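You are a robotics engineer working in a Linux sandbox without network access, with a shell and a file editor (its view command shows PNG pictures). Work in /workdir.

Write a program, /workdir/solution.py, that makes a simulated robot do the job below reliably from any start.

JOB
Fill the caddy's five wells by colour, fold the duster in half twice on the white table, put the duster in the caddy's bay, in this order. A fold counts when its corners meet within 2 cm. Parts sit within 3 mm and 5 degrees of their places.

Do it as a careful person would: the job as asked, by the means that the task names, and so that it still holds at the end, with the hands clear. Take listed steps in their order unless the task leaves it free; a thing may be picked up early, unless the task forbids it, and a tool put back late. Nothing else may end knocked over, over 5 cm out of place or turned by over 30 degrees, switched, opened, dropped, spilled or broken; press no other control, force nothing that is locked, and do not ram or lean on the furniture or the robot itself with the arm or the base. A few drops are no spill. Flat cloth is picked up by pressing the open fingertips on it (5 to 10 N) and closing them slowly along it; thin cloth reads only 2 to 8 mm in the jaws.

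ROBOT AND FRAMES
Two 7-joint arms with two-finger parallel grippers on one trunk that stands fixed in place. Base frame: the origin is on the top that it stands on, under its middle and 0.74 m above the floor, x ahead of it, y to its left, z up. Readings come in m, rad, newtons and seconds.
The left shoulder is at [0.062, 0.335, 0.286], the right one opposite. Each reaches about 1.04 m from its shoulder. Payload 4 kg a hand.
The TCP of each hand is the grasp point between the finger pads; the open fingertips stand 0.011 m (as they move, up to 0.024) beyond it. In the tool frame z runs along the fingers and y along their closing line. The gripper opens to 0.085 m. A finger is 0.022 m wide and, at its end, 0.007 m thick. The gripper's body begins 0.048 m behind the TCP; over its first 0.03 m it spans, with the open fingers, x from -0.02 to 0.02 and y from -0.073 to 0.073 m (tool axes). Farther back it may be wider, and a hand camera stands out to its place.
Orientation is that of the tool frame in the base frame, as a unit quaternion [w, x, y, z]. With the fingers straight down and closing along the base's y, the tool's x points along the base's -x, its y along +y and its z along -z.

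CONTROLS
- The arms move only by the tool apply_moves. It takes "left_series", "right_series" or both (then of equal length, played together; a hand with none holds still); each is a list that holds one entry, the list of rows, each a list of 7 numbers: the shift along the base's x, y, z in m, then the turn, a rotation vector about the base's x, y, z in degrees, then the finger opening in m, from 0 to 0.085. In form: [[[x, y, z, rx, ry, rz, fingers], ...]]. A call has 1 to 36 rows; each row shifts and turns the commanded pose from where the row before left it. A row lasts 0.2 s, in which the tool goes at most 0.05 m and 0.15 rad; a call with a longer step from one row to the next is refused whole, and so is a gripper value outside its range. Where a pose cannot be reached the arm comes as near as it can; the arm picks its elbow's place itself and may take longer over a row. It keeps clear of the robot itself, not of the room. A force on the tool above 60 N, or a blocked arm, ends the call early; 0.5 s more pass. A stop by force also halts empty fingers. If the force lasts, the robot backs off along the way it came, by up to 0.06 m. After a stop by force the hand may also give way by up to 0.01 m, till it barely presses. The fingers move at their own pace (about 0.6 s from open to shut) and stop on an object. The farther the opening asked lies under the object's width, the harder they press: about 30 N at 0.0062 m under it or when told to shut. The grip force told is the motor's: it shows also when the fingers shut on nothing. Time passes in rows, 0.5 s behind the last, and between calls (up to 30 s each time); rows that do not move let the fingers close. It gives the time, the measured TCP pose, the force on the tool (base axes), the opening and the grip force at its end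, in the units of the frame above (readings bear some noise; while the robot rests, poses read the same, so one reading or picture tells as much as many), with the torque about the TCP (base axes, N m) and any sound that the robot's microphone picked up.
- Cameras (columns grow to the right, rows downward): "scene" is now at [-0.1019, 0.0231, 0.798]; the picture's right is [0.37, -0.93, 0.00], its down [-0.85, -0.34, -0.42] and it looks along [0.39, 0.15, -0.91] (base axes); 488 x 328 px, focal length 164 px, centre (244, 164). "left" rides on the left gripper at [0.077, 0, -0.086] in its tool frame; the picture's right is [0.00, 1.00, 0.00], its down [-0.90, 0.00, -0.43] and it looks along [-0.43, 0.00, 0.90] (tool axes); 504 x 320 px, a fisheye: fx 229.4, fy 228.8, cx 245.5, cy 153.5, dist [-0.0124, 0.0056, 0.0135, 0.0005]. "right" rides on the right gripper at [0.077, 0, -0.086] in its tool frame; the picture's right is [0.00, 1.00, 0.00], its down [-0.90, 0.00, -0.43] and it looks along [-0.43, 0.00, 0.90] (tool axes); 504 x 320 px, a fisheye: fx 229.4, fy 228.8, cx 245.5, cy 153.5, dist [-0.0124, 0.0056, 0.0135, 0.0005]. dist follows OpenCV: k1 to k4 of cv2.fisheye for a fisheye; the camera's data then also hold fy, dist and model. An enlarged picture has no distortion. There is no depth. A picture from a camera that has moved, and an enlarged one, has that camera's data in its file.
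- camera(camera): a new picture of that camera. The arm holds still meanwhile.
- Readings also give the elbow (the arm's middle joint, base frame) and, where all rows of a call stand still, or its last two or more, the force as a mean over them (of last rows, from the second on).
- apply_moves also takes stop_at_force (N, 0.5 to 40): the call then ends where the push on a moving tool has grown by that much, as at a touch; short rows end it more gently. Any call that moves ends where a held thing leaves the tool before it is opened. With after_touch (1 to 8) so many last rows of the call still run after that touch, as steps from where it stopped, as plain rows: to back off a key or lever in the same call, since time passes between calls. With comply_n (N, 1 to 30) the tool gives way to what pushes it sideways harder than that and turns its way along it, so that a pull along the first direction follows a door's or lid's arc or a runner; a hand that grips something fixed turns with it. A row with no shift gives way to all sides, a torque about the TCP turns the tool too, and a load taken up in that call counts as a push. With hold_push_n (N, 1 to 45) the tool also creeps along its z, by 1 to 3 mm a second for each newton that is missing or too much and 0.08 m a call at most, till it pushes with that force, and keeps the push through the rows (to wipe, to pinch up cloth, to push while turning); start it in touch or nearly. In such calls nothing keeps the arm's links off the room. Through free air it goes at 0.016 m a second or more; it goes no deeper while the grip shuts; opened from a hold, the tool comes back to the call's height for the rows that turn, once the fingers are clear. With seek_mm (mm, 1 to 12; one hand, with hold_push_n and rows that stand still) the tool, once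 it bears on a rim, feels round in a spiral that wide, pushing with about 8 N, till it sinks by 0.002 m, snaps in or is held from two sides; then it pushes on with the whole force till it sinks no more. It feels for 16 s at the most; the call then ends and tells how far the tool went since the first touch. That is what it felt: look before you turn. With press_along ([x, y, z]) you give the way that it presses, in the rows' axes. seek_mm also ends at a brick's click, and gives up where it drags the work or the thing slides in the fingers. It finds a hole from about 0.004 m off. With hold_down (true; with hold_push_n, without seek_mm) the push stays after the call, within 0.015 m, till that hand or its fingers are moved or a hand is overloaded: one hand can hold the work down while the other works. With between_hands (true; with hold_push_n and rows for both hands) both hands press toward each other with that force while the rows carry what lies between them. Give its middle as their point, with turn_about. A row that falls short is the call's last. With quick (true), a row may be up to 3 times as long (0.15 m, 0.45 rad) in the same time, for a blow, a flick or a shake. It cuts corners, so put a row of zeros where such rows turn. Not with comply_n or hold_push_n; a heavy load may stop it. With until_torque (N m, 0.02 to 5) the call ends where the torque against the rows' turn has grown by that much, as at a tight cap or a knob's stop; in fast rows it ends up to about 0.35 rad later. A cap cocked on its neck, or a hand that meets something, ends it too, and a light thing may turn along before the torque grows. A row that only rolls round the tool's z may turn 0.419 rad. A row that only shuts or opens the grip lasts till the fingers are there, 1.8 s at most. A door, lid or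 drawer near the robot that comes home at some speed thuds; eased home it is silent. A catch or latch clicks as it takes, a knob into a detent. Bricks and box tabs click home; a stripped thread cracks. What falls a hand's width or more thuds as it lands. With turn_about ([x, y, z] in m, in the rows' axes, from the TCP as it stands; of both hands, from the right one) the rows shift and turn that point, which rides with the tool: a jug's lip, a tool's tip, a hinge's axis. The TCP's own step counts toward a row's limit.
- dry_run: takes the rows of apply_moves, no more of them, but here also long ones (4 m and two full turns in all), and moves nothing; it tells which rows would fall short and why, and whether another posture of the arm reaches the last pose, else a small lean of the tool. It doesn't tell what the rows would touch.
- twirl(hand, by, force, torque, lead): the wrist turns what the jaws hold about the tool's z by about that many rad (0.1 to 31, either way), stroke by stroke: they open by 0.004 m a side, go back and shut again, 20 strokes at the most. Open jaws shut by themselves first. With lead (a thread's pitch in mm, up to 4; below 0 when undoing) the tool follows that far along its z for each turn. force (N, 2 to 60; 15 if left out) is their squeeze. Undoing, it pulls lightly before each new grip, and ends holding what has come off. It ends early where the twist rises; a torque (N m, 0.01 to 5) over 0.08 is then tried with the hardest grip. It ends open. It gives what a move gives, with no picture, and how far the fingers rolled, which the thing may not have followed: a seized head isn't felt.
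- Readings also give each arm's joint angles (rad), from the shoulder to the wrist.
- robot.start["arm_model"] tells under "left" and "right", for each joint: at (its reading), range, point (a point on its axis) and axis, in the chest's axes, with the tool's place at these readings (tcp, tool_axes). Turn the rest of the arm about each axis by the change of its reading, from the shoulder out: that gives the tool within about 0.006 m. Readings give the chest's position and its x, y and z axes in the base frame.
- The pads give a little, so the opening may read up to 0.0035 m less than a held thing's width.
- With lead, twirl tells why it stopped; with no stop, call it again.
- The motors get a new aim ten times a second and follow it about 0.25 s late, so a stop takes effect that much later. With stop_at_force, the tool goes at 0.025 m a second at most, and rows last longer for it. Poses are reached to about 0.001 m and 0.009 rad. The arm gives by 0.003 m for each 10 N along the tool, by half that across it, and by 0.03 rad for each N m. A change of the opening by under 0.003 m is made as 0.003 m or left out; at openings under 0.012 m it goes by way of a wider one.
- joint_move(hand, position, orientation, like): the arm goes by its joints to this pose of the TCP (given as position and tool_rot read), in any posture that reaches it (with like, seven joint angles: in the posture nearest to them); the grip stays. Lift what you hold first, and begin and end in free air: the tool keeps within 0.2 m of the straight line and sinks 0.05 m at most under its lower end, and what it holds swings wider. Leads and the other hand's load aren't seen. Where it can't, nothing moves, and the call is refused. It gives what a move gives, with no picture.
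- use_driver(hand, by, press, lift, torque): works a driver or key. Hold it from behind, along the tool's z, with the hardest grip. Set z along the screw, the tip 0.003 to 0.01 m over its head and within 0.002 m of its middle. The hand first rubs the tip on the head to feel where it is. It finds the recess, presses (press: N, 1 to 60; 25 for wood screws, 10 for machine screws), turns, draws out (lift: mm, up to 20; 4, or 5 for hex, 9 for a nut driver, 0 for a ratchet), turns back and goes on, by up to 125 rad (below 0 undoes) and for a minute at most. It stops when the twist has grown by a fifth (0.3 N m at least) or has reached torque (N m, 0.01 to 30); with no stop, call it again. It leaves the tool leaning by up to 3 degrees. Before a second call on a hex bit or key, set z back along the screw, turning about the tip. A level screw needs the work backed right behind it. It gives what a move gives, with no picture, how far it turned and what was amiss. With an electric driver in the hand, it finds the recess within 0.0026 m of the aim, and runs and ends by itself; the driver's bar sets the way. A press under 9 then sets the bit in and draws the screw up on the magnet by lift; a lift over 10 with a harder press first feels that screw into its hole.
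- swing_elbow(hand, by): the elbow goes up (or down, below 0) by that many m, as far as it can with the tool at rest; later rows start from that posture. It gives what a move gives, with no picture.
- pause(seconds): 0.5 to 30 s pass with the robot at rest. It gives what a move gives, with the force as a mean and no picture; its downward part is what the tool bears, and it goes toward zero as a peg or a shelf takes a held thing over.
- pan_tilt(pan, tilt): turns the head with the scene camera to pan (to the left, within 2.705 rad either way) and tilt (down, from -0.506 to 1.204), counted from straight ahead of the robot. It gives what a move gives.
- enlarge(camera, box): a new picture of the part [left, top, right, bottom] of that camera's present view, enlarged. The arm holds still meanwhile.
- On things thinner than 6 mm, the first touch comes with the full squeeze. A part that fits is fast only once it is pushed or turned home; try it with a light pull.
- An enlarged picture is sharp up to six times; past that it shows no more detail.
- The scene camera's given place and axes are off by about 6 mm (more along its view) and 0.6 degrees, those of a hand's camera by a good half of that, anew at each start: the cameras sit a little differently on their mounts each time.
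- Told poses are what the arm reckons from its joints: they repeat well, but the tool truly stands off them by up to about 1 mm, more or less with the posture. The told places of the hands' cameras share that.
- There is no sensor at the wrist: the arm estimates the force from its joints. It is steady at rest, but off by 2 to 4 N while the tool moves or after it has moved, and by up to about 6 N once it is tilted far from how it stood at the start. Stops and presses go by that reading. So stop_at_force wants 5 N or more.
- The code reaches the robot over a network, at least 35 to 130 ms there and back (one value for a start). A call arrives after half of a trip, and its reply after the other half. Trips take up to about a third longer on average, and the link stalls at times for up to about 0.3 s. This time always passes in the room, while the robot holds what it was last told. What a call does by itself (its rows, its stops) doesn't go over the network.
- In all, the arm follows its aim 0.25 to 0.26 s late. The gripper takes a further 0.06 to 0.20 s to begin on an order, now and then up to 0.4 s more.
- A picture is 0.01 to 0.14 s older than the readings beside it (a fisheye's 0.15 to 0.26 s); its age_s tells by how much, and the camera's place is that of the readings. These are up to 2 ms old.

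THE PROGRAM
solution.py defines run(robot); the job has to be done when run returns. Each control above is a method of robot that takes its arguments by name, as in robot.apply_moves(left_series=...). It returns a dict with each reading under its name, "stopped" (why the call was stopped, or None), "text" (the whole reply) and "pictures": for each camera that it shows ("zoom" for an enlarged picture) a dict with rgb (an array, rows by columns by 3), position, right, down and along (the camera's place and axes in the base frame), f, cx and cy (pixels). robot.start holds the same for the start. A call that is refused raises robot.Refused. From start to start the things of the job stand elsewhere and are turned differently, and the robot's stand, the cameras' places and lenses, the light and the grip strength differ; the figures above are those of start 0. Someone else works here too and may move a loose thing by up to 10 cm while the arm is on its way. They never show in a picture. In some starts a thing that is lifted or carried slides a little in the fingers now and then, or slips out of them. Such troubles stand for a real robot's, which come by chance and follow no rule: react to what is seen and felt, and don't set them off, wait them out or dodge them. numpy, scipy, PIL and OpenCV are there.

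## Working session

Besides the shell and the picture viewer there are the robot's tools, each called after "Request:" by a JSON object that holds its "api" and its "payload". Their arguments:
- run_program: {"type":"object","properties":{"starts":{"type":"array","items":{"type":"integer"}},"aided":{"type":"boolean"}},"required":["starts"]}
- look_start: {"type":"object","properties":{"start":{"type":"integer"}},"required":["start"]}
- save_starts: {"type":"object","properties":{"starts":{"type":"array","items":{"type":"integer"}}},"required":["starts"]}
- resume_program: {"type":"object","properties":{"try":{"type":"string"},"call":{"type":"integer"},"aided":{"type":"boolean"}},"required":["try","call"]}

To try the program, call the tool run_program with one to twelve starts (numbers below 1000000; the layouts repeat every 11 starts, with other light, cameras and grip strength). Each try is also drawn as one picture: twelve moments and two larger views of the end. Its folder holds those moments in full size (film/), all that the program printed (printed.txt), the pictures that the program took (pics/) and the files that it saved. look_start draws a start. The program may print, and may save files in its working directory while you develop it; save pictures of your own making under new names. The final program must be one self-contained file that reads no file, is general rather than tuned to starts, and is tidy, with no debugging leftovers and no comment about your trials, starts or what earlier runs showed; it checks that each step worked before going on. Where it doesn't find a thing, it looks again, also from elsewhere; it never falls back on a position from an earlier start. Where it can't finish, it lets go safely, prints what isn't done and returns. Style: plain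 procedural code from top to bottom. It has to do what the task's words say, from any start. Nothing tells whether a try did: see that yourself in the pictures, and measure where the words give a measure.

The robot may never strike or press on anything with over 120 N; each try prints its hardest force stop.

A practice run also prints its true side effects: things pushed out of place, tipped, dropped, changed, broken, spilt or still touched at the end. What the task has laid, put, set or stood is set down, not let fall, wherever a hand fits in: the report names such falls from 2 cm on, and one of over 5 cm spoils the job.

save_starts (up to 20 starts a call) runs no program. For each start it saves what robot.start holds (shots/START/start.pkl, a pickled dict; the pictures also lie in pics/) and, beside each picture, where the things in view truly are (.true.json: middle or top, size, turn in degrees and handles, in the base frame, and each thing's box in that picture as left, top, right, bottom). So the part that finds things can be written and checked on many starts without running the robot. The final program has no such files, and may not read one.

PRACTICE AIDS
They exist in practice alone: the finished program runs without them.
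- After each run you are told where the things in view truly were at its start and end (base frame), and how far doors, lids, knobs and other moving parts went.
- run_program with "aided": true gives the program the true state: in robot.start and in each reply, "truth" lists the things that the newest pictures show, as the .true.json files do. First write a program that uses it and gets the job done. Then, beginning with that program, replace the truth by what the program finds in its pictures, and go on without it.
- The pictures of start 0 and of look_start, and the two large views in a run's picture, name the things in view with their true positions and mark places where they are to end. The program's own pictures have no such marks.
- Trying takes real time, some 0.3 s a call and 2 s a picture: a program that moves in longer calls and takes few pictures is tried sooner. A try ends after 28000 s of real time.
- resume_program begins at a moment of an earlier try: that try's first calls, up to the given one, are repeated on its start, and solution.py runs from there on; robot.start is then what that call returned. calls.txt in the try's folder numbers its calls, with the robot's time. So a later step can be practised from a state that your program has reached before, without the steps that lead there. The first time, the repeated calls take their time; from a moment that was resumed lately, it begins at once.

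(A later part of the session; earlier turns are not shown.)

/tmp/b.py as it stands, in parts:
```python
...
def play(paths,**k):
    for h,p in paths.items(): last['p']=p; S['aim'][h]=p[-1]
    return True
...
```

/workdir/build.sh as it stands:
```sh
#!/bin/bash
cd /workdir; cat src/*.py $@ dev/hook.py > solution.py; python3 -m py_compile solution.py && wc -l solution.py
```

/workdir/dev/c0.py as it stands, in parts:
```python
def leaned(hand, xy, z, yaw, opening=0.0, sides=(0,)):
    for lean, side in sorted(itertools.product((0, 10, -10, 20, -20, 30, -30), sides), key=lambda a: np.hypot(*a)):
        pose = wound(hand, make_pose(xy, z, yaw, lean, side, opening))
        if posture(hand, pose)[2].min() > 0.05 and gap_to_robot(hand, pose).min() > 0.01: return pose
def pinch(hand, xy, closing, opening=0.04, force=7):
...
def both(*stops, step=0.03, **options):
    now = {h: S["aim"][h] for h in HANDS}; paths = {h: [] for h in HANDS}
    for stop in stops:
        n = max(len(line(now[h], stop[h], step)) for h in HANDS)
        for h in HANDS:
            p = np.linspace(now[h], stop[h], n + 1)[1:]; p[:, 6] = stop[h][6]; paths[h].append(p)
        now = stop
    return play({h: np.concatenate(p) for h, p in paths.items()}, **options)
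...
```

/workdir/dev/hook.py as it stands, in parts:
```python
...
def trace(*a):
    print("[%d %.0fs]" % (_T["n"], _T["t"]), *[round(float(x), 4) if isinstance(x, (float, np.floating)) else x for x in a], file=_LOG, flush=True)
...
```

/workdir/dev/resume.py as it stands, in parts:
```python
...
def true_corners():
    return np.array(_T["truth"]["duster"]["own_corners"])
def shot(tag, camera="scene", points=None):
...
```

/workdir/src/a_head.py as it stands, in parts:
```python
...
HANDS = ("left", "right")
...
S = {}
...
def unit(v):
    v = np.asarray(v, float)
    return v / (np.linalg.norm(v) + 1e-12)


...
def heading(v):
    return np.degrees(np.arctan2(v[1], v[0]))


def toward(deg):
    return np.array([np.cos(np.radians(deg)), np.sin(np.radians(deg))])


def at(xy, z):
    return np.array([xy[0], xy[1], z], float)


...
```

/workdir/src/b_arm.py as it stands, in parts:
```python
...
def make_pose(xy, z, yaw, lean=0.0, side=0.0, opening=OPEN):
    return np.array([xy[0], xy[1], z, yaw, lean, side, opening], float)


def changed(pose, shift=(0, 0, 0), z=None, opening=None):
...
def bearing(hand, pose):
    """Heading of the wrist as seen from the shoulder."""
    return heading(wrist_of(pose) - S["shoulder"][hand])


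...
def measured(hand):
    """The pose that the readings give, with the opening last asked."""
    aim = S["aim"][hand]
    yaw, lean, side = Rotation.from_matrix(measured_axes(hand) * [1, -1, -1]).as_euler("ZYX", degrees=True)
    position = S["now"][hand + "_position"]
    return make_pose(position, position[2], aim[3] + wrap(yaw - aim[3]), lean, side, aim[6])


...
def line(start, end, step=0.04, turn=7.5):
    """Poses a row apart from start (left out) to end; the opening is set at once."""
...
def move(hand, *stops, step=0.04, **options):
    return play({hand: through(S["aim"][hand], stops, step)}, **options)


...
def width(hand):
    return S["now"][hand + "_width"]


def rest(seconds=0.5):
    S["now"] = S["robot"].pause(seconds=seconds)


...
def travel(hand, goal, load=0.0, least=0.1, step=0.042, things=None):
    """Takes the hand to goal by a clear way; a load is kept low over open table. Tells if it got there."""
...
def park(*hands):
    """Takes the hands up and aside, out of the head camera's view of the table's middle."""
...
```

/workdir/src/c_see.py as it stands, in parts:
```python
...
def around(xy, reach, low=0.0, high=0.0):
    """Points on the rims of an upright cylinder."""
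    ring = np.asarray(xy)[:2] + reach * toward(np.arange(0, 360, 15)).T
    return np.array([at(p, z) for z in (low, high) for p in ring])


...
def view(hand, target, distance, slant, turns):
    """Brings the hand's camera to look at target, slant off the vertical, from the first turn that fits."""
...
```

```bash
cd /workdir && cat src/f_wells.py; tail -8 runs/014_start4/calls.txt; cat dev/lib.py dev/mont.py
```

```text
# ---------------------------------------------------------------- filling the wells

# Leans of the tool at which a part can be stood on the table, and those that only let it be moved.
STANDING_LEANS = (35, 45, 20, 0, -20, -35, -55, -65, -75)
LYING_LEANS = (90, 75, 60, 105, 120, -90, -105, -120)
HOVER = 0.13  # at this height the fingertips pass over every part


def over_well(part, lean, z):
    """The pose over the part's well: the jaws close across the row, the wrist is on its empty end."""
    row = S["wells"]["blue"] - S["wells"]["purple"]
    return wound(S["near"], make_pose(S["wells"][part["colour"]], z, heading(row), lean, opening=0.0))


def lean_for(part):
    """The least lean at which the arm gets down to the part's well with room to spare."""
    for lean in (12, 18, 24, 30, 35, 40):
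        poses = [over_well(part, lean, z) for z in (part["grip"], 0.12)]
        if posture(S["near"], poses)[2].min() > 0.06:
            return lean
    raise Stuck(f"the {part['colour']} well is out of reach")


def tilt_toward(axis, yaw):
    return np.degrees(np.arctan2(axis[:2] @ toward(yaw), axis[2]))


def grip_pose(hand, part, foot, axis, yaw, lean):
    """The pose that grips the part; on a fallen one, the fingertips stay just off the ground."""
    place = foot + axis * part["grip"]
    if not upright(axis):
        tips = 0.0235 * np.cos(np.radians(lean)) + 0.011 * abs(np.sin(np.radians(lean)))
        place = place - 0.01 * axis + at(toward(yaw) * 0.01 * np.sin(np.radians(lean)), tips + 0.003 - part["radius"])
    opening = 2 * part["radius"] + (0.024 if upright(axis) else 0.016)
    return wound(hand, make_pose(place, place[2], yaw, lean, opening=opening))


def grips(hand, part, foot, axis, leans):
    """Poses that grip the part so that it is upright at one of the tool's leans, the clearest first."""
    outward = heading(foot[:2] - S["shoulder"][hand][:2])
    yaws = outward + np.arange(-150, 151, 15) if upright(axis) else heading(axis) + np.array([0, 180])
    things = obstacles(but=part["colour"], duster=False)
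    ways = []
    for yaw, (rank, lean) in itertools.product(yaws, enumerate(leans)):
        lean += tilt_toward(axis, yaw)
        if -58 < lean < 41:
            pose = grip_pose(hand, part, foot, axis, yaw, lean)
            path = np.array([changed(pose, (0, 0, dz)) for dz in (0, 0.04, 0.08, 0.11)])
            if posture(hand, path)[2].min() > 0.03:
                gap = min(gap_to_things(path, things), gap_to_robot(hand, path).min())
                turning = abs(pose[3] - S["aim"][hand][3]) + abs(wrap(yaw - outward)) + 25 * rank
                if gap > 0.002 and gap_to_table(path) > 0.008:
                    ways.append((min(gap, gap_to_things(path, S["heap"]) + 0.01, 0.03) - turning * 2e-5, pose))
    return [pose for _, pose in sorted(ways, key=lambda way: -way[0])]


def holds(hand, part):
    return -0.005 < width(hand) - 2 * part["radius"] < 0.003


def held_at(hand, pose=None):
    """Foot and axis of the part in the jaws, as the hand stands or would stand at pose."""
    pose = measured(hand) if pose is None else pose
    return pose[:3] + axes_of(pose) @ S["held"][0], axes_of(pose) @ S["held"][1]


def look_closely(hand, part):
    """Measures the part anew from where the hand stands; tells how far it is off, or None if it's gone."""
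    colour = part["colour"]
    foot, axis = S["loose"][colour]
    middle = foot + axis * middle_of(part)
    pic = look(hand, around(middle, 0.045 if upright(axis) else 0.06, 0, part["height"]))
    if upright(axis):
        score, foot, axis = find_part(pic, part, foot, 0.05)
    else:
        tilt = np.degrees(np.arccos(axis[2]))
        u, score = climb(lambda u: overlap(pic, part, *placed(part, at(u, middle[2]), u[2], tilt)),
                         [*middle[:2], heading(axis)], [0.003, 0.003, 4])
        foot, axis = placed(part, at(u, middle[2]), u[2], tilt)
    trace("close", colour, score, foot, axis)
    if score > 0.62:
        S["loose"][colour] = foot, axis
        return np.linalg.norm(foot + axis * middle_of(part) - middle)
    score, foot, axis = find_part(look(hand), part, middle, 0.25)
    trace("wide", colour, score, foot, axis)
    if score > 0.35:
        S["loose"][colour] = foot, axis
    else:
        S["ruled out"].append(middle[:2])
        del S["loose"][colour]
    return None


def take(hand, part, poses):
    """Looks at the part from close by and grips it in one of the poses; tells whether the jaws hold it."""
    colour = part["colour"]
    was_upright = upright(S["loose"][colour][1])
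    pose = next((pose for pose in poses[:4] if travel(hand, changed(pose, z=HOVER), least=HOVER)), None)
    if pose is None:
        return False
    rest()
    note_parts(look(hand), pose, 0.25, but=colour)
    off = look_closely(hand, part)
    if off is None or off > 0.025 or upright(S["loose"][colour][1]) != was_upright:
        return False
    foot, axis = S["loose"][colour]
    yaw = pose[3] if was_upright else pose[3] + wrap(2 * (heading(axis) - pose[3])) / 2
    pose = grip_pose(hand, part, foot, axis, yaw, pose[4])
    above = changed(pose, z=HOVER)
    if gap_to_things(np.linspace(above, pose, 5), obstacles(but=colour, duster=False)) < 0:
        return False
    S["aim"][hand] = measured(hand)
    down = move(hand, above, changed(pose, z=part["height"] + 0.03)) and move(hand, pose, pose, stop_at_force=12)
    rest()
    if down and was_upright:
        pic = look(hand, around(foot, 0.03, 0, part["height"]))
        xy, score = climb(lambda u: overlap(pic, part, at(u, foot[2]), UP), foot[:2], [0.002, 0.002])
        trace("between", score, xy - foot[:2])
        down = score > 0.5 and np.linalg.norm(xy - foot[:2]) < 0.005
    if down:
        move(hand, changed(pose, opening=2 * part["radius"] + 0.004), changed(pose, opening=0.0))
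        rest()
    trace("grip", down, width(hand), measured(hand)[:3] - pose[:3])
    if not (down and holds(hand, part)):
        grip(hand, pose[6])
        move(hand, changed(S["aim"][hand], z=above[2]))
        return False
    axes = measured_axes(hand)
    S["held"] = axes.T @ (foot - S["now"][hand + "_position"]) * [1, 0, 1], unit(axes.T @ axis * [1, 0, 1])
    del S["loose"][colour]
    S["ruled out"].clear()
    return True


def lowest_hang(part):
    """How far under the TCP the part's foot may slide before the jaws lose it."""
    return max(top for top, radius, _, _ in part["shape"] if radius > 850 * part["radius"]) / 1000 + 0.005


def lost(hand, part):
    """Tells whether the part has left the jaws, and if so looks where it has come to rest."""
    if holds(hand, part):
        return False
    trace("slipped", part["colour"], measured(hand))
    now = S["aim"][hand]
    move(hand, changed(now, opening=0.06), changed(now, z=max(now[2], 0.16), opening=0.06))
    rest(1.5)
    note_parts(look(hand), now, 0.3)
    return True


def refit_held(hand, part):
    """Measures how the part has slid and turned in the jaws; tells whether it still sits well."""
    foot, axis = held_at(hand)
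    now, axes = measured(hand), measured_axes(hand)
    pic = look(hand, np.concatenate([around(p, 0.03, p[2], p[2]) for p in (foot - 0.04 * axis, foot + part["height"] * axis)]))

    def moved(u):
        turn = Rotation.from_rotvec(axes[:, 1] * np.radians(u[1])).as_matrix()
        return now[:3] + turn @ (foot - axis * u[0] - now[:3]), turn @ axis

    def match(u):
        return overlap(pic, part, *moved(u)) - 0.002 * abs(u[1])

    start = max(itertools.product(np.arange(0, 0.045, 0.005), range(-30, 31, 10)), key=match)
    u, score = climb(match, start, [0.002, 3])
    trace("held", u, score, match([0, 0]))
    slid_only = abs(u[1]) < 4
    foot, axis = moved([u[0], 0] if slid_only else u)
    S["held"] = axes.T @ (foot - now[:3]), axes.T @ axis
    return slid_only and u[0] < 0.016


def carry(hand, part, goal):
    """Takes the part in the jaws to goal, low and slowly; tells whether it is still there."""
    hang, now = lowest_hang(part), S["aim"][hand]
    move(hand, changed(now, z=max(now[2] + 0.02, hang + 0.012)), step=0.02)
    for _ in range(2):
        if holds(hand, part) and travel(hand, goal, load=hang, least=hang + 0.012, step=0.025):
            break
    rest()
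    if lost(hand, part):
        return False
    if np.abs(S["aim"][hand] - goal)[:3].max() > 0.02:
        raise Stuck(f"there is no clear way for the {part['name']}")
    return True


def draw_from_wall(part):
    """Rolls a part that lies against a wall of the caddy away from it, between open fingers just over the wall."""
    hand = S["near"]
    foot, axis = S["loose"][part["colour"]]
    middle, inward = foot + axis * middle_of(part), toward(heading(axis) + 90)
    inward = inward * np.sign(inward @ (bay_frame()[0] - middle[:2])) * (1 if ground(middle) else -1)
    for lean, turn in itertools.product((0, 15, -15, 30, -30), (0, 180)):
        pose = grip_pose(hand, part, foot, axis, heading(axis) + turn, lean)
        pose[2] += WELL_TOP - ground(middle) - 0.0015
        path = np.array([changed(pose, z=HOVER), pose, changed(pose, inward * 0.05)])
        if fits(hand, path, S["tall"]) and travel(hand, path[0], least=HOVER):
            if move(hand, changed(pose, (0, 0, 0.02))) and move(hand, pose, stop_at_force=8):
                move(hand, path[2], step=0.004, stop_at_force=15)
            rest(1.0)
            move(hand, changed(S["aim"][hand], z=HOVER))
            return True
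    return False


def release(hand, part):
    grip(hand, 2 * part["radius"] + 0.014)
    move(hand, changed(S["aim"][hand], z=max(S["aim"][hand][2], part["height"] + 0.05)))


def free_spots(near):
    """Places on the open table, the roomiest and nearest first."""
    spots = np.array(list(itertools.product(np.arange(0.16, S["edge"] - 0.1, 0.04), np.arange(-0.24, 0.25, 0.04))))
    things = obstacles()
    room = (np.linalg.norm(spots[:, None] - things[:, :2], axis=2) - things[:, 2]).min(1)
    cost = np.linalg.norm(spots - near[:2], axis=1) - 5 * np.minimum(room, 0.08)
    return [spots[k] for k in np.argsort(cost) if room[k] > 0.035]


def choose_grip(part, foot, axis):
    """The hand and poses that bring the part furthest: to its well, else upright, else to another place."""
    hands = (S["near"], other(S["near"]))
    options = [("well", hands[0], [lean_for(part)])] if upright(axis) else []
    options += [(aim, hand, leans) for aim, leans in (("stand", STANDING_LEANS), ("lay", LYING_LEANS)) for hand in hands]
    for aim, hand, leans in options:
        poses = grips(hand, part, foot, axis, leans)
        if poses:
            return aim, hand, poses
    return None, None, []


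def set_aside(hand, part, stand):
    """Sets the part in the jaws down on the open table, upright or flat, where it is better to take."""
    now = measured(hand)
    tilt = tilt_toward(held_at(hand)[1], now[3])
    lean = now[4] - tilt + (0 if stand else 90 * np.sign(tilt))
    things = obstacles()
    for spot, turn in itertools.product(free_spots(now), sorted(range(-150, 151, 30), key=abs)):
        pose = wound(hand, make_pose(spot, 0, heading(spot - S["shoulder"][hand][:2]) + turn, lean, opening=0.0))
        foot, axis = held_at(hand, pose)
        pose[:3] += at(spot, 0 if stand else part["radius"]) - foot
        foot, axis = held_at(hand, pose)
        path = np.array([changed(pose, (0, 0, dz), opening=0.06) for dz in (0, 0.05, 0.1)])
        next_leans = [lean_for(part)] if stand else STANDING_LEANS
        if fits(hand, path, things) and gap_to_table(path) > 0.008 and grips(S["near"], part, foot, axis, next_leans):
            break
    else:
        raise Stuck(f"there is no room to set the {part['name']} down")
    if carry(hand, part, changed(pose, z=max(pose[2] + 0.03, lowest_hang(part) + 0.015))):
        refit_held(hand, part)
        pose[4] -= np.clip(tilt_toward(held_at(hand)[1], pose[3]), -25, 25) if stand else 0
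        foot, axis = held_at(hand, pose)
        pose[2] += (0 if stand else part["radius"]) - foot[2]
        foot, axis = held_at(hand, pose)
        move(hand, changed(pose, z=max(pose[2] + 0.012, S["aim"][hand][2])), changed(pose, (0, 0, 0.012)), step=0.02)
        move(hand, changed(pose, (0, 0, -0.01)), step=0.003, stop_at_force=6)
        release(hand, part)
        S["loose"][part["colour"]] = foot, axis


def seated(pic, part):
    """Whether the picture shows the part standing on its well's floor."""
    wall = part["radius"] * 1000 + 4.5
    sunk = dict(part, shape=((18, wall, wall, LABEL),) + tuple(row for row in part["shape"] if row[0] > 18))
    well = S["wells"][part["colour"]]
    down, perched = (overlap(pic, sunk, at(well, z), UP) for z in (WELL_FLOOR, WELL_FLOOR + 0.012))
    trace("seated", down, perched)
    return down > max(perched, 0.55)


def follow_well(part):
    """Measures the part's well from over it and moves the others with it; tells whether it was where expected."""
    hand, well = S["near"], S["wells"][part["colour"]]
    xy, score = find_well(look(hand, around(well, 0.035, 0, WELL_TOP)), part, well, 0.012)
    trace("well", score, xy, xy - well)
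    if score > 0.25:
        S["wells"] = {colour: place + xy - well for colour, place in S["wells"].items()}
        return True
    move(hand, changed(S["aim"][hand], z=0.22), step=0.025)
    rest()
    refind_wells(look(hand))
    return False


def put_in_well(part):
    """Carries the part in the jaws to its well and sets it in."""
    hand, colour = S["near"], part["colour"]
    lean = measured(hand)[4] - tilt_toward(held_at(hand)[1], measured(hand)[3])
    for _ in range(3):
        if not carry(hand, part, over_well(part, lean, lowest_hang(part) + WELL_TOP + 0.025)):
            return
        ready = follow_well(part)
        if ready:
            break
    if not (refit_held(hand, part) and ready):
        set_aside(hand, part, True)
        return
    well = S["wells"][colour]
    S["aim"][hand] = measured(hand)
    above = changed(S["aim"][hand], at(well, WELL_TOP + 0.012) - held_at(hand)[0])
    move(hand, above, above, step=0.02)
    if lost(hand, part):
        return
    for _ in range(3):
        off = well - held_at(hand)[0][:2]
        trace("above", off)
        if np.linalg.norm(off) < 0.0004:
            break
        move(hand, changed(S["aim"][hand], (*off * 0.8, -0.002)))
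    move(hand, changed(S["aim"][hand], (0, 0, WELL_FLOOR - held_at(hand)[0][2])), step=0.003, stop_at_force=7)
    trace("down", held_at(hand)[0] - at(well, 0), S["now"]["stopped"], S["now"][hand + "_force"])
    for search in ({}, {"seek_mm": 4}):
        if held_at(hand)[0][2] > 0.014 and holds(hand, part):
            play({hand: np.array([S["aim"][hand]] * 3)}, hold_push_n=8, press_along=[0, 0, -1], **search)
            trace("push", search, held_at(hand)[0] - at(well, 0), S["now"]["text"][-200:])
    if held_at(hand)[0][2] > 0.017 and holds(hand, part):
        set_aside(hand, part, True)
        return
    well = held_at(hand)[0][:2]
    release(hand, part)
    rest()
    S["wells"][colour] = well
    if seated(look(hand, around(well, 0.04, 0, part["height"] + 0.02)), part):
        S["filled"].add(colour)
    else:
        S["loose"][colour] = placed(part, at(well, 0.04), 0, 30)


def fill_wells():
    for part in PARTS:
        colour = part["colour"]
        for _ in range(10):
            if colour not in S["loose"]:
                survey([part])
            if colour not in S["loose"]:
                S["ruled out"].clear()
                continue
            if not upright(S["loose"][colour][1]) and not study_fallen(part):
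                del S["loose"][colour]
                continue
            aim, hand, poses = choose_grip(part, *S["loose"][colour])
            trace("plan", colour, aim, hand)
            if aim is None:
                if not draw_from_wall(part):
                    raise Stuck(f"the {part['name']} can't be gripped where it is")
                continue
            park(other(hand))
            if take(hand, part, poses):
                if aim == "well":
                    put_in_well(part)
                else:
                    set_aside(hand, part, aim == "stand")
            if colour in S["filled"]:
                survey([])
                break
        else:
            raise Stuck(f"the {part['name']} did not get into its well")


188 265.8 s apply_moves
189 266.9 s pause
190 266.9 s enlarge
191 267.0 s dry_run
192 272.1 s apply_moves
193 273.2 s pause
194 273.2 s camera
195 273.3 s enlarge
import json,glob,pickle,os,sys
for f in sorted(glob.glob('/workdir/src/*.py')): exec(compile(open(f).read(),f,'exec'))
def reset():
    S['mount']={c:np.zeros(6) for c in ('left','right','scene')}; S['white']={}
reset()
def load(png,camera=None):
    j=json.load(open(png[:-4]+'.json')); j['rgb']=cv2.imread(png)[:,:,::-1].copy()
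    camera=camera or ('scene' if j['position'][2]>0.75 else 'left')
    return prepare(j,camera)
def save(name,im):
    if im.dtype!=np.uint8: im=(np.clip(im,0,1)*255).astype(np.uint8)
    cv2.imwrite('/workdir/pics/'+name+'.png',im[:,:,::-1] if im.ndim==3 else im)
def grid(ims,cols):
    H=max(i.shape[0] for i in ims);W=max(i.shape[1] for i in ims)
    cols=min(cols,len(ims));rows=(len(ims)+cols-1)//cols
    m=np.zeros((rows*H,cols*W,3),np.uint8)
    for k,i in enumerate(ims):
        if i.dtype!=np.uint8: i=(np.clip(i,0,1)*255).astype(np.uint8)
        if i.ndim==2: i=np.dstack([i]*3)
        r,c=divmod(k,cols);m[r*H:r*H+i.shape[0],c*W:c*W+i.shape[1]]=i
    return m
def trace(*a): pass
import sys,cv2,numpy as np,glob
def mont(files,out,cols=3,scale=1.0):
    ims=[cv2.imread(f) for f in files]
    ims=[cv2.resize(i,None,fx=scale,fy=scale,interpolation=cv2.INTER_AREA if scale<1 else cv2.INTER_CUBIC) for i in ims]
    H=max(i.shape[0] for i in ims);W=max(i.shape[1] for i in ims)
    cols=min(cols,len(ims))
    rows=(len(ims)+cols-1)//cols
    m=np.zeros((rows*H,cols*W,3),np.uint8)
    for k,(i,f) in enumerate(zip(ims,files)):
        r,c=divmod(k,cols);m[r*H:r*H+i.shape[0],c*W:c*W+i.shape[1]]=i
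        cv2.putText(m,f.split('/')[-1][:-4],(c*W+3,r*H+14),0,0.45,(0,255,255),1)
    cv2.imwrite(out,m)
if __name__=='__main__':
    mont(sys.argv[3:],'/workdir/pics/m.png',int(sys.argv[1]),float(sys.argv[2]))
```

Request:
{"api": "resume_program", "payload": {"try": "014_start4", "call": 193, "aided": true}}

```text
start 4: the program ran to its end; ended at 314 s after 29 calls; force stops 0; side effects: none; picture: runs/015_start4/film.png
truly, at the start (base frame, m): glue stick middle [0.225, -0.04, 0.046], turned -166.0 degrees; oil bottle middle [0.364, 0.069, 0.044], turned -101.0 degrees; nozzle tube middle [0.066, -0.2, 0.031], turned 100.0 degrees; paste bottle middle [0.392, -0.232, 0.035], turned -137.0 degrees; grease pot middle [0.186, 0.043, 0.025], turned 23.0 degrees; duster middle [0.295, 0.25, 0.021], its own corners [[0.33, 0.265, 0.001], [0.254, 0.355, 0.001], [0.351, 0.279, 0.001], [0.233, 0.133, 0.001]], 24% lying open; white table top [0.14, 0.25, 0.0], turned -90.0 degrees; caddy's bay top [0.323, 0.575, 0.004], turned -90.0 degrees; care caddy middle [0.29, 0.575, 0.011], turned 90.0 degrees
truly, at the end (base frame, m): glue stick middle [0.189, 0.484, 0.05], turned -10.0 degrees; oil bottle middle [0.189, 0.527, 0.048], turned -32.0 degrees; nozzle tube middle [0.189, 0.569, 0.035], turned 159.0 degrees; paste bottle middle [0.188, 0.609, 0.039], turned -48.0 degrees; grease pot middle [0.188, 0.655, 0.029], turned 134.0 degrees; duster middle [0.323, 0.003, 0.005], its own corners [[0.434, 0.145, 0.003], [0.206, 0.165, 0.001], [0.159, -0.14, 0.001], [0.42, -0.111, 0.014]], 81% lying open; white table top [0.14, 0.25, 0.0], turned -90.0 degrees; caddy's bay top [0.325, 0.573, 0.004], turned -90.0 degrees; care caddy middle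 [0.293, 0.573, 0.011], turned 90.0 degrees
```

```bash
cd /workdir && ls runs | tail -3; cat runs/015_start4/log.txt; ls runs/015_start4
```

```text
013_start4
014_start4
015_start4
[195 273s] restored /workdir/runs/014_start4/end.pkl
[196 273s] shot 1 start [[0.219, 0.034, 0.001], [0.288, 0.139, 0.005], [0.31, -0.012, 0.001], [0.269, -0.209, 0.01]] 0.38 0.048
[201 283s] pinch left [0.23  0.006 0.03  0.    0.    0.    0.04 ] 0.0244 0.0259 0.0028
[202 284s] 0.0028 {'left': array([ 0.2303,  0.0047,  0.06  ,  0.2293, -0.1144, -0.1148,  0.    ]), 'right': array([  0.27  ,  -0.2   ,   0.05  , 152.0943, -10.    ,   0.    ,   0.    ])}
[203 284s] shot 2 got [[0.22, 0.006, 0.016], [0.279, 0.137, 0.003], [0.31, -0.012, 0.001], [0.269, -0.209, 0.01]] 0.37 0.059
[206 290s] shot 3 up [[0.264, 0.128, 0.317], [0.28, 0.144, 0.072], [0.232, -0.148, 0.058], [0.257, -0.118, 0.324]] 0.12 0.348
[206 290s] [-1.6, -4.0, -1.7] [-0.1, 4.1, -1.9]
[209 292s] shot 4 up [[0.267, 0.135, 0.318], [0.278, 0.158, 0.075], [0.225, -0.132, 0.045], [0.257, -0.12, 0.327]] 0.13 0.348
[209 292s] 0.125 [-0.6, -6.4, -1.3] [-1.5, 6.6, -1.8] 0.0028 0.0028
[212 294s] shot 5 up [[0.266, 0.138, 0.318], [0.285, 0.159, 0.074], [0.22, -0.132, 0.048], [0.255, -0.124, 0.327]] 0.12 0.348
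[212 294s] 0.13 [0.3, -8.0, -0.8] [0.2, 9.3, -0.7] 0.0028 0.0028
[215 295s] shot 6 up [[0.263, 0.137, 0.318], [0.293, 0.163, 0.074], [0.246, -0.126, 0.04], [0.253, -0.128, 0.332]] 0.11 0.348
[215 295s] 0.135 [0.6, -14.1, -3.0] [0.4, 14.0, -1.5] 0.0028 0.0032
[218 301s] shot 7 down [[0.433, 0.145, 0.001], [0.206, 0.163, 0.001], [0.158, -0.14, 0.001], [0.415, -0.123, 0.003]] 0.78 0.032
[224 314s] shot 8 flat [[0.434, 0.145, 0.003], [0.206, 0.165, 0.001], [0.159, -0.14, 0.001], [0.42, -0.111, 0.014]] 0.81 0.033
[224 314s] END wall 178.6938 cpu 0.733
calls.txt
end.pkl
film
film.png
log.txt
pics
printed.txt
s01.pk
s01_start.png
s02.pk
s02_got.png
s03.pk
s03_up.png
s04.pk
s04_up.png
s05.pk
s05_up.png
s06.pk
s06_up.png
s07.pk
s07_down.png
s08.pk
s08_flat.png
solution.py
truth.jsonl
```

```bash
cd /workdir && python3 dev/mont.py 3 0.62 runs/015_start4/s0{1,2,3,6,7,8}*.png
```

```text
(no output)
```

View /workdir/pics/m.png

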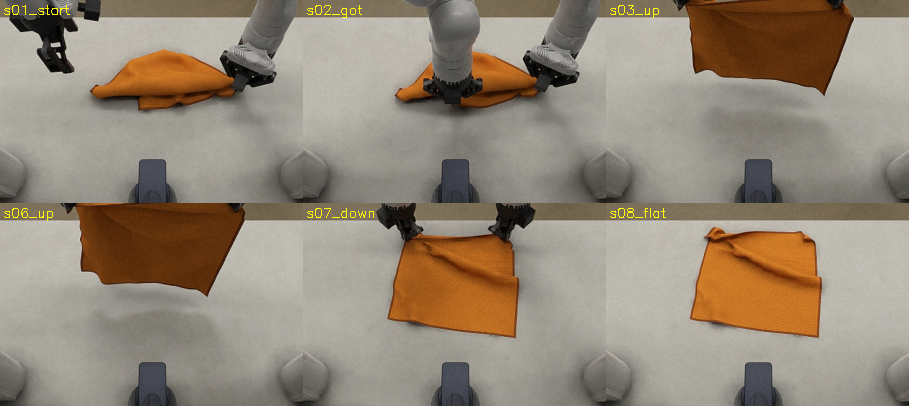

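View /workdir/runs/015_start4/film.png

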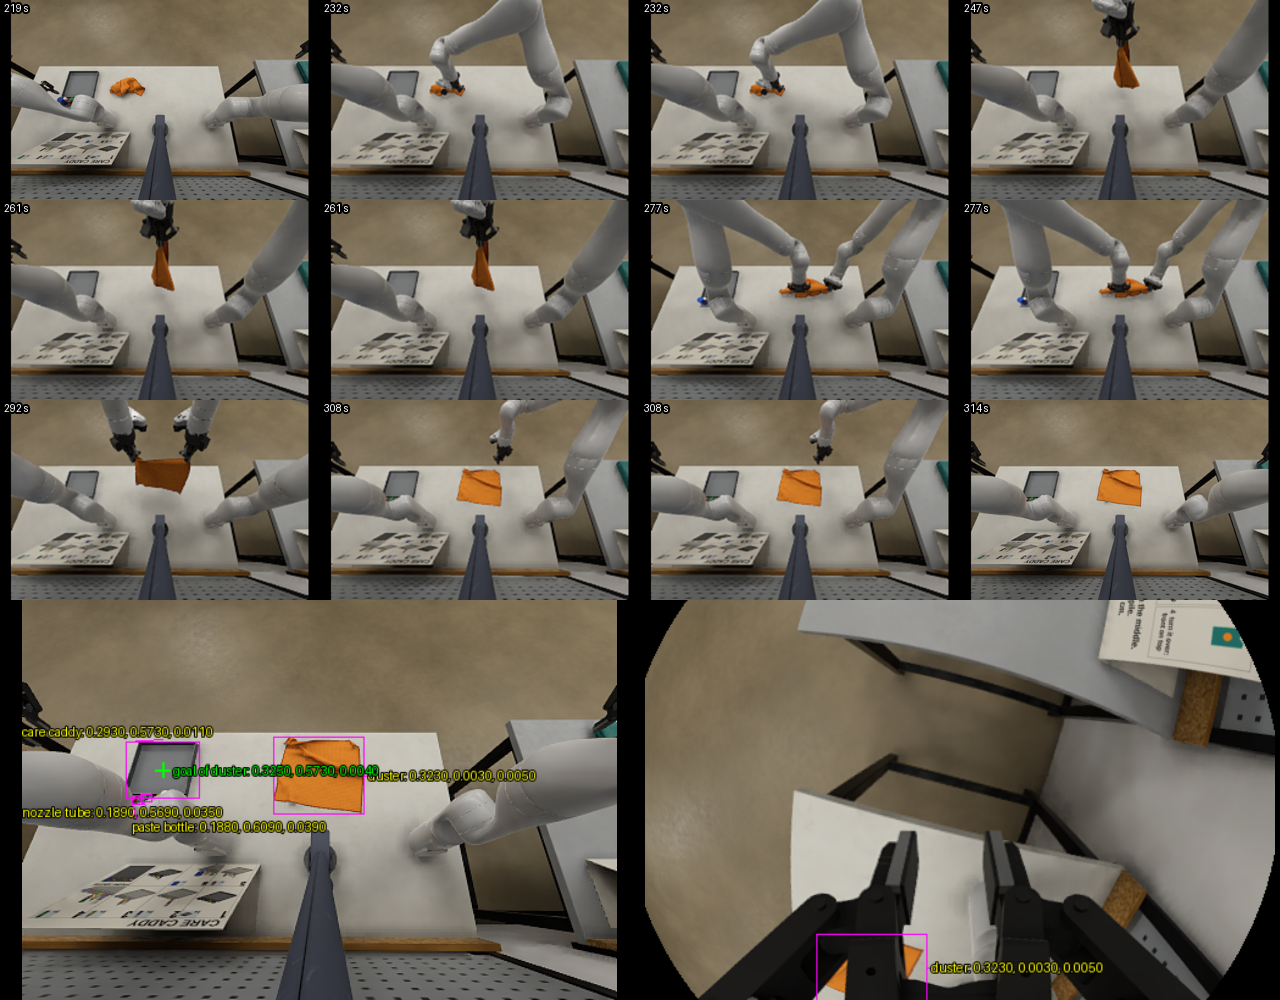

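```bash
cd /workdir && tail -1 runs/015_start4/truth.jsonl | python3 -c "
import json,sys
for t in json.loads(sys.stdin.read())['truth']:
    if t['name'] in ('duster',\"caddy's bay\"): print(t)"; python3 dev/mont.py 2 1.4 runs/015_start4/s0{6,8}*.png
```

```text
{'name': 'duster', 'centre': [0.323, 0.003, 0.005], 'corners': [[0.465, 0.117, 0.003], [0.206, 0.165, 0.001], [0.159, -0.14, 0.001], [0.417, -0.142, 0.01]], 'top_z': 0.033, 'own_corners': [[0.434, 0.145, 0.003], [0.206, 0.165, 0.001], [0.159, -0.14, 0.001], [0.42, -0.111, 0.014]], 'lies_open': 0.81}
{'name': "caddy's bay", 'top': [0.325, 0.573, 0.004], 'size': [0.206, 0.2], 'yaw': -90.0}
```

View /workdir/pics/m.png

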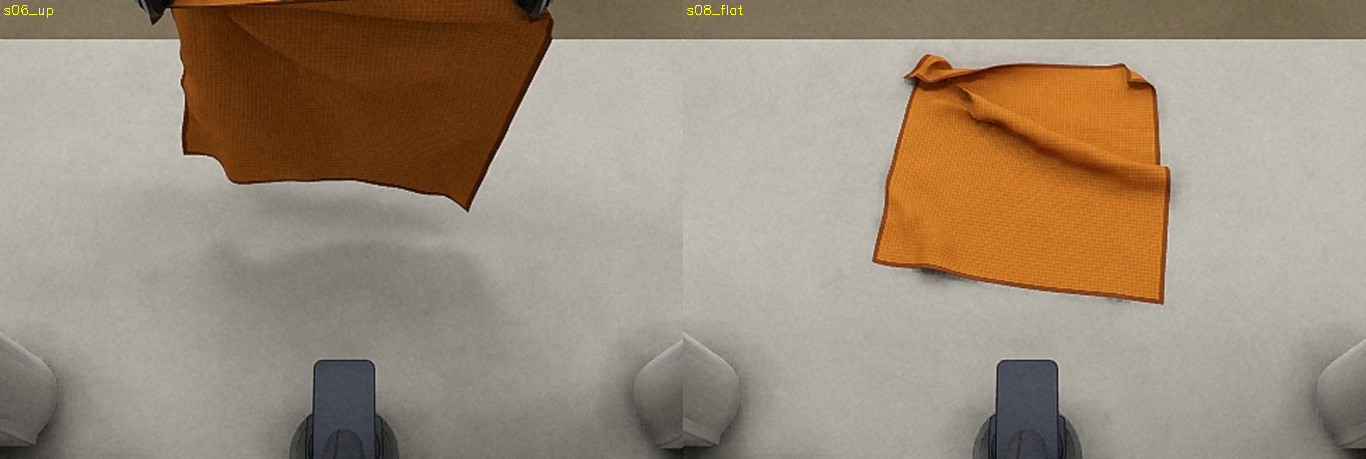

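```bash
cd /workdir && tail -4 runs/015_start4/calls.txt && cat >> dev/c0.py <<'EOF'
def unpinch(hand, opening=0.04, force=4):
    now = S["aim"][hand]
    move(hand, changed(now, z=0.012), step=0.003, stop_at_force=5)
    z0 = measured(hand)[2]
    play({hand: np.array([changed(S["aim"][hand], opening=o) for o in np.linspace(0.004, opening, 8)])}, hold_push_n=force, press_along=[0, 0, -1])
    trace("unpinch", hand, z0, measured(hand)[2], width(hand), S["now"][hand + "_force"])
def up(*hands, z=0.1):
    play({h: line(S["aim"][h], changed(S["aim"][h], z=z), 0.02) for h in hands})
def shifted(base, d, z, turn=0.0, mid=None):
    out = {}
    for h, p in base.items():
        q = changed(p, d, z=z)
        if turn:
            q[:2] = mid + d + (p[:2] - mid) @ np.array([toward(turn), toward(turn + 90)]); q[3] += turn
        out[h] = q
    return out
EOF
cat > dev/c1.py <<'EOF'
def experiment():
    shot("start"); c = true_corners()[:, :2]
    a, b = c[1], c[2]; e = unit(a - b); n = np.array([e[1], -e[0]])
    pinch("left", a + 0.02 * (n - e), heading(n - e))
    pinch("right", b + 0.02 * (n + e), heading(n + e))
    base = {h: S["aim"][h].copy() for h in HANDS}; mid = (base["left"][:2] + base["right"][:2]) / 2; turn = 90 - heading(e)
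    trace(base, turn)
    both(shifted(base, np.zeros(2), 0.06), step=0.01); shot("got")
    to = lambda x, z: shifted(base, np.array([x, 0]) - mid, z, turn, mid)
    both(to(0.3, 0.25), to(0.42, 0.37)); rest(); shot("up"); trace(S["now"]["left_force"], S["now"]["right_force"], width("left"), width("right"))
    both(to(0.5, 0.37), to(0.5, 0.33), to(0.42, 0.2), to(0.33, 0.09), to(0.25, 0.05), to(0.17, 0.04), step=0.025); rest(); shot("down")
    unpinch("left"); unpinch("right"); shot("open")
    up(*HANDS); park(*HANDS); shot("flat"); rest()
EOF
echo 015_start4/end.pkl > dev/states.txt; ./build.sh dev/resume.py dev/c0.py dev/c1.py
```

```text
219 308.4 s apply_moves
220 310.8 s apply_moves
221 314.3 s joint_move
222 314.4 s enlarge
1475 solution.py
```

Request:
{"api": "resume_program", "payload": {"try": "015_start4", "call": 221, "aided": true}}

```text
start 4: the program ran to its end; ended at 388 s after 31 calls; force stops 0; side effects: none; picture: runs/016_start4/film.png
truly, at the start (base frame, m): glue stick middle [0.225, -0.04, 0.046], turned -166.0 degrees; oil bottle middle [0.364, 0.069, 0.044], turned -101.0 degrees; nozzle tube middle [0.066, -0.2, 0.031], turned 100.0 degrees; paste bottle middle [0.392, -0.232, 0.035], turned -137.0 degrees; grease pot middle [0.186, 0.043, 0.025], turned 23.0 degrees; duster middle [0.295, 0.25, 0.021], its own corners [[0.33, 0.265, 0.001], [0.254, 0.355, 0.001], [0.351, 0.279, 0.001], [0.233, 0.133, 0.001]], 24% lying open; white table top [0.14, 0.25, 0.0], turned -90.0 degrees; caddy's bay top [0.323, 0.575, 0.004], turned -90.0 degrees; care caddy middle [0.29, 0.575, 0.011], turned 90.0 degrees
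truly, at the end (base frame, m): duster middle [0.299, -0.001, 0.002], its own corners [[0.463, 0.15, 0.002], [0.157, 0.157, 0.001], [0.137, -0.151, 0.001], [0.429, -0.14, 0.021]], 98% lying open; white table top [0.14, 0.25, 0.0], turned -90.0 degrees; caddy's bay top [0.325, 0.573, 0.004], turned -90.0 degrees; care caddy middle [0.293, 0.573, 0.011], turned 90.0 degrees
```

```bash
cd /workdir && cat runs/016_start4/log.txt runs/016_start4/printed.txt; python3 dev/mont.py 3 0.9 runs/016_start4/s0*.png
```

```text
[224 314s] restored /workdir/runs/015_start4/end.pkl
[225 314s] shot 1 start [[0.434, 0.145, 0.003], [0.206, 0.165, 0.001], [0.159, -0.14, 0.001], [0.42, -0.111, 0.014]] 0.81 0.033
[230 328s] pinch left [ 0.2227  0.1422  0.03   36.2397 20.      0.      0.04  ] 0.0263 0.0278 0.0032
[235 345s] pinch right [  0.1818  -0.1233   0.03   126.2397  10.       0.       0.04  ] 0.0252 0.0271 0.0036
[235 345s] {'left': array([ 0.2226,  0.1442,  0.0278, 35.9067, 19.8573,  0.3834,  0.    ]), 'right': array([  0.1818,  -0.1229,   0.0271, 126.1786,   9.8958,  -0.2655,   0.    ])} 8.7603
[237 347s] shot 2 got [[0.438, 0.133, 0.041], [0.217, 0.147, 0.024], [0.166, -0.12, 0.024], [0.42, -0.112, 0.013]] 0.84 0.049
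[240 351s] shot 3 up [[0.479, 0.17, 0.078], [0.414, 0.138, 0.333], [0.404, -0.137, 0.335], [0.471, -0.108, 0.086]] 0.21 0.358
[240 351s] [0.3, 0.5, -1.3] [-1.8, -0.3, -1.1] 0.0028 0.002
[241 357s] NOTE ['left hand out of reach, approached as far as the arm can: row 27 (row 27: joint 4 at its end (1 is at the shoulder); short by 0.015 m and 0.0 rad)']
[243 358s] shot 4 down [[0.464, 0.151, 0.002], [0.179, 0.137, 0.006], [0.154, -0.138, 0.006], [0.428, -0.14, 0.021]] 0.96 0.031
[245 363s] unpinch left 0.0283 0.0263 0.04 [0.3, 0.5, 2.2]
[247 367s] unpinch right 0.0275 0.0254 0.04 [-0.5, 0.2, 2.6]
[248 367s] shot 5 open [[0.463, 0.15, 0.002], [0.164, 0.154, 0.001], [0.14, -0.15, 0.001], [0.429, -0.14, 0.021]] 0.96 0.021
[254 386s] shot 6 flat [[0.463, 0.15, 0.002], [0.157, 0.157, 0.001], [0.137, -0.151, 0.001], [0.429, -0.14, 0.021]] 0.98 0.021
[255 388s] END wall 186.5831 cpu 0.7362
```

View /workdir/pics/m.png

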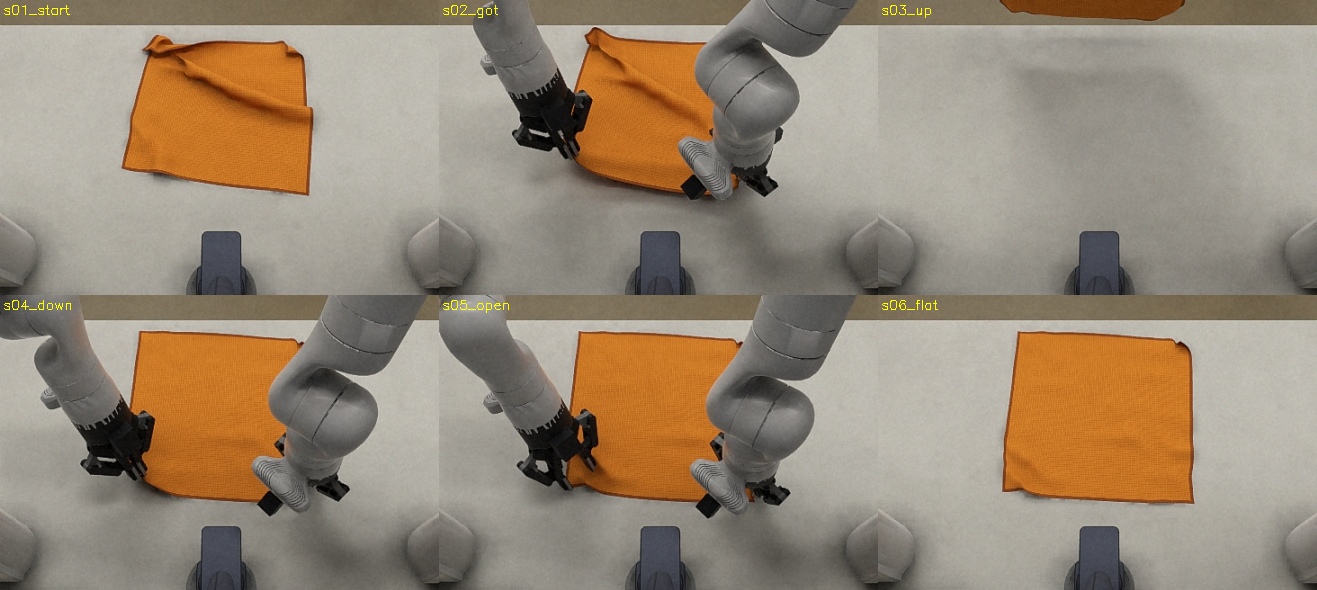

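```bash
cd /workdir && tail -2 runs/016_start4/calls.txt && cat >> dev/c0.py <<'EOF'
def smooth(hand, xy, closing, opening=0.085, force=3):
    poses = [p for p in (leaned(hand, xy, 0.03, closing + s, 0.004) for s in (90, -90)) if p is not None]
    pose = min(poses, key=lambda p: abs(p[4]) + 0.1 * abs(p[3] - bearing(hand, p)))
    assert travel(hand, changed(pose, z=0.1), things=S["tall"])
    move(hand, changed(pose, z=0.045)); unpinch(hand, opening, force); up(hand)
def pinch_at(hand, pose, force=7):
    assert travel(hand, changed(pose, z=0.1), things=S["tall"])
    move(hand, changed(pose, z=0.045))
    move(hand, changed(pose, z=0.005), step=0.004, stop_at_force=5)
    z0 = measured(hand)[2]
    play({hand: np.array([changed(S["aim"][hand], opening=o) for o in np.linspace(pose[6], 0, 5)])}, hold_push_n=force, press_along=[0, 0, -1])
    trace("pinch", hand, pose, z0, measured(hand)[2], width(hand))
EOF
cat > dev/c1.py <<'EOF'
def experiment():
    c = true_corners()[:, :2]
    smooth("right", np.array([0.446, -0.155]) + 0.04 * toward(135), 135); park("right"); shot("smooth")
    c = true_corners()[:, :2]
    a, b = (c[0] + c[1]) / 2, (c[2] + c[3]) / 2; e = unit(a - b)
    pinch_at("left", make_pose(a - 0.02 * e, 0.03, heading(e) - 180, opening=0.04))
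    pinch_at("right", make_pose(b + 0.02 * e, 0.03, heading(e), opening=0.04))
    base = {h: S["aim"][h].copy() for h in HANDS}; mid = (base["left"][:2] + base["right"][:2]) / 2; turn = 90 - heading(e)
    to = lambda x, z: shifted(base, np.array([x, 0]) - mid, z, turn, mid)
    both(to(0.3, 0.21), step=0.015); rest(); shot("up"); trace(S["now"]["left_force"], S["now"]["right_force"], width("left"), width("right"))
    both(to(0.22, 0.2), to(0.22, 0.175), to(0.27, 0.15), to(0.33, 0.10), to(0.37, 0.05), to(0.40, 0.03), step=0.015); rest(); shot("down")
    both({h: changed(S["aim"][h], opening=0.02) for h in HANDS}); rest(); shot("open")
    up(*HANDS); park(*HANDS); shot("flat"); rest()
EOF
echo 016_start4/end.pkl > dev/states.txt; ./build.sh dev/resume.py dev/c0.py dev/c1.py
```

```text
251 386.4 s enlarge
252 387.5 s pause
1487 solution.py
```

Request:
{"api": "resume_program", "payload": {"try": "016_start4", "call": 252, "aided": true}}

```text
start 4: the program ran to its end; ended at 467 s after 35 calls; force stops 0; side effects: none; picture: runs/017_start4/film.png
truly, at the start (base frame, m): glue stick middle [0.225, -0.04, 0.046], turned -166.0 degrees; oil bottle middle [0.364, 0.069, 0.044], turned -101.0 degrees; nozzle tube middle [0.066, -0.2, 0.031], turned 100.0 degrees; paste bottle middle [0.392, -0.232, 0.035], turned -137.0 degrees; grease pot middle [0.186, 0.043, 0.025], turned 23.0 degrees; duster middle [0.295, 0.25, 0.021], its own corners [[0.33, 0.265, 0.001], [0.254, 0.355, 0.001], [0.351, 0.279, 0.001], [0.233, 0.133, 0.001]], 24% lying open; white table top [0.14, 0.25, 0.0], turned -90.0 degrees; caddy's bay top [0.323, 0.575, 0.004], turned -90.0 degrees; care caddy middle [0.29, 0.575, 0.011], turned 90.0 degrees
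truly, at the end (base frame, m): glue stick middle [0.189, 0.484, 0.05], turned -10.0 degrees; oil bottle middle [0.189, 0.527, 0.048], turned -32.0 degrees; nozzle tube middle [0.189, 0.569, 0.035], turned 159.0 degrees; paste bottle middle [0.188, 0.609, 0.039], turned -48.0 degrees; grease pot middle [0.188, 0.655, 0.029], turned 134.0 degrees; duster middle [0.331, 0.0, 0.002], its own corners [[0.261, 0.16, 0.001], [0.26, 0.156, 0.004], [0.256, -0.158, 0.001], [0.288, -0.125, 0.001]], 53% lying open; white table top [0.14, 0.25, 0.0], turned -90.0 degrees; caddy's bay top [0.325, 0.573, 0.004], turned -90.0 degrees; care caddy middle [0.293, 0.573, 0.011], turned 90.0 degrees
```

```bash
cd /workdir; cat runs/017_start4/log.txt runs/017_start4/printed.txt; python3 dev/mont.py 3 0.9 runs/017_start4/s0*.png
```

```text
[255 388s] restored /workdir/runs/016_start4/end.pkl
[260 398s] unpinch right 0.0257 0.0202 0.0848 [0.6, 0.7, 0.5]
[264 405s] shot 1 smooth [[0.477, 0.135, 0.002], [0.167, 0.147, 0.002], [0.149, -0.166, 0.001], [0.459, -0.173, 0.019]] 1.0 0.019
[269 421s] pinch left [  0.3208   0.121    0.03   -93.3178   0.       0.       0.04  ] 0.0243 0.0255 0.0028
[274 437s] pinch right [ 0.3052 -0.1495  0.03   86.6822  0.      0.      0.04  ] 0.0241 0.0257 0.0028
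[277 442s] shot 2 up [[0.307, 0.159, 0.044], [0.293, 0.156, 0.047], [0.291, -0.158, 0.042], [0.318, -0.146, 0.046]] 0.1 0.201
[277 442s] [-0.8, 0.6, -0.8] [0.8, -0.5, -1.2] 0.0028 0.0028
[280 449s] shot 3 down [[0.261, 0.16, 0.001], [0.26, 0.156, 0.004], [0.259, -0.16, 0.001], [0.29, -0.126, 0.001]] 0.51 0.021
[283 452s] shot 4 open [[0.261, 0.16, 0.001], [0.26, 0.156, 0.004], [0.257, -0.159, 0.001], [0.288, -0.125, 0.001]] 0.51 0.017
[289 466s] shot 5 flat [[0.261, 0.16, 0.001], [0.26, 0.156, 0.004], [0.256, -0.158, 0.001], [0.288, -0.125, 0.001]] 0.53 0.013
[290 467s] END wall 176.9464 cpu 0.6072
```

View /workdir/pics/m.png

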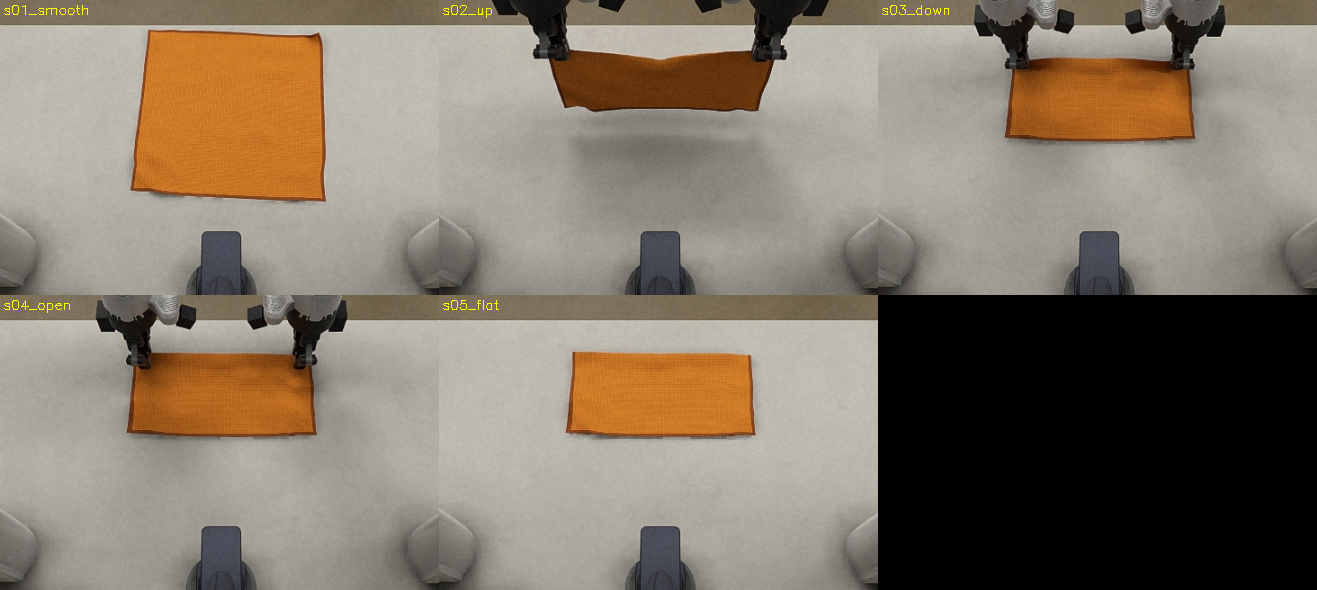

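```bash
cd /workdir && cat > dev/c1.py <<'EOF'
def closeup(tag, hand, xy, turns):
    S["heap"] = np.zeros((0, 4))
    if view(hand, at(xy, 0), 0.17, 45, turns): shot(tag, hand, around(xy, 0.06, 0, 0.03))
def experiment():
    c = true_corners()[:, :2]
    xy = np.array([0.435, -0.14])
    closeup("a", "right", xy, (0, 20, -20)); closeup("b", "right", xy, (110, 130, 90))
    rest(20); shot("wait", "right", around(xy, 0.06, 0, 0.03))
    smooth("right", np.array([0.446, -0.155]) + 0.03 * toward(135), 135, 0.04, 8)
    closeup("c", "right", xy, (110, 130, 90))
    c = true_corners()[:, :2]; tip = c[2] + c[0] - c[1]
    pose = leaned("right", tip + 0.018 * toward(135), 0.03, 45, 0.004)
    travel("right", changed(pose, z=0.1), things=S["tall"]); move("right", changed(pose, z=0.05)); move("right", changed(pose, z=0.012), step=0.003, stop_at_force=5)
    play({"right": np.array([S["aim"]["right"]] * 15)}, hold_push_n=20, press_along=[0, 0, -1]); up("right")
    closeup("d", "right", xy, (110, 130, 90)); rest()
EOF
./build.sh dev/resume.py dev/c0.py dev/c1.py
```

```text
1489 solution.py
```

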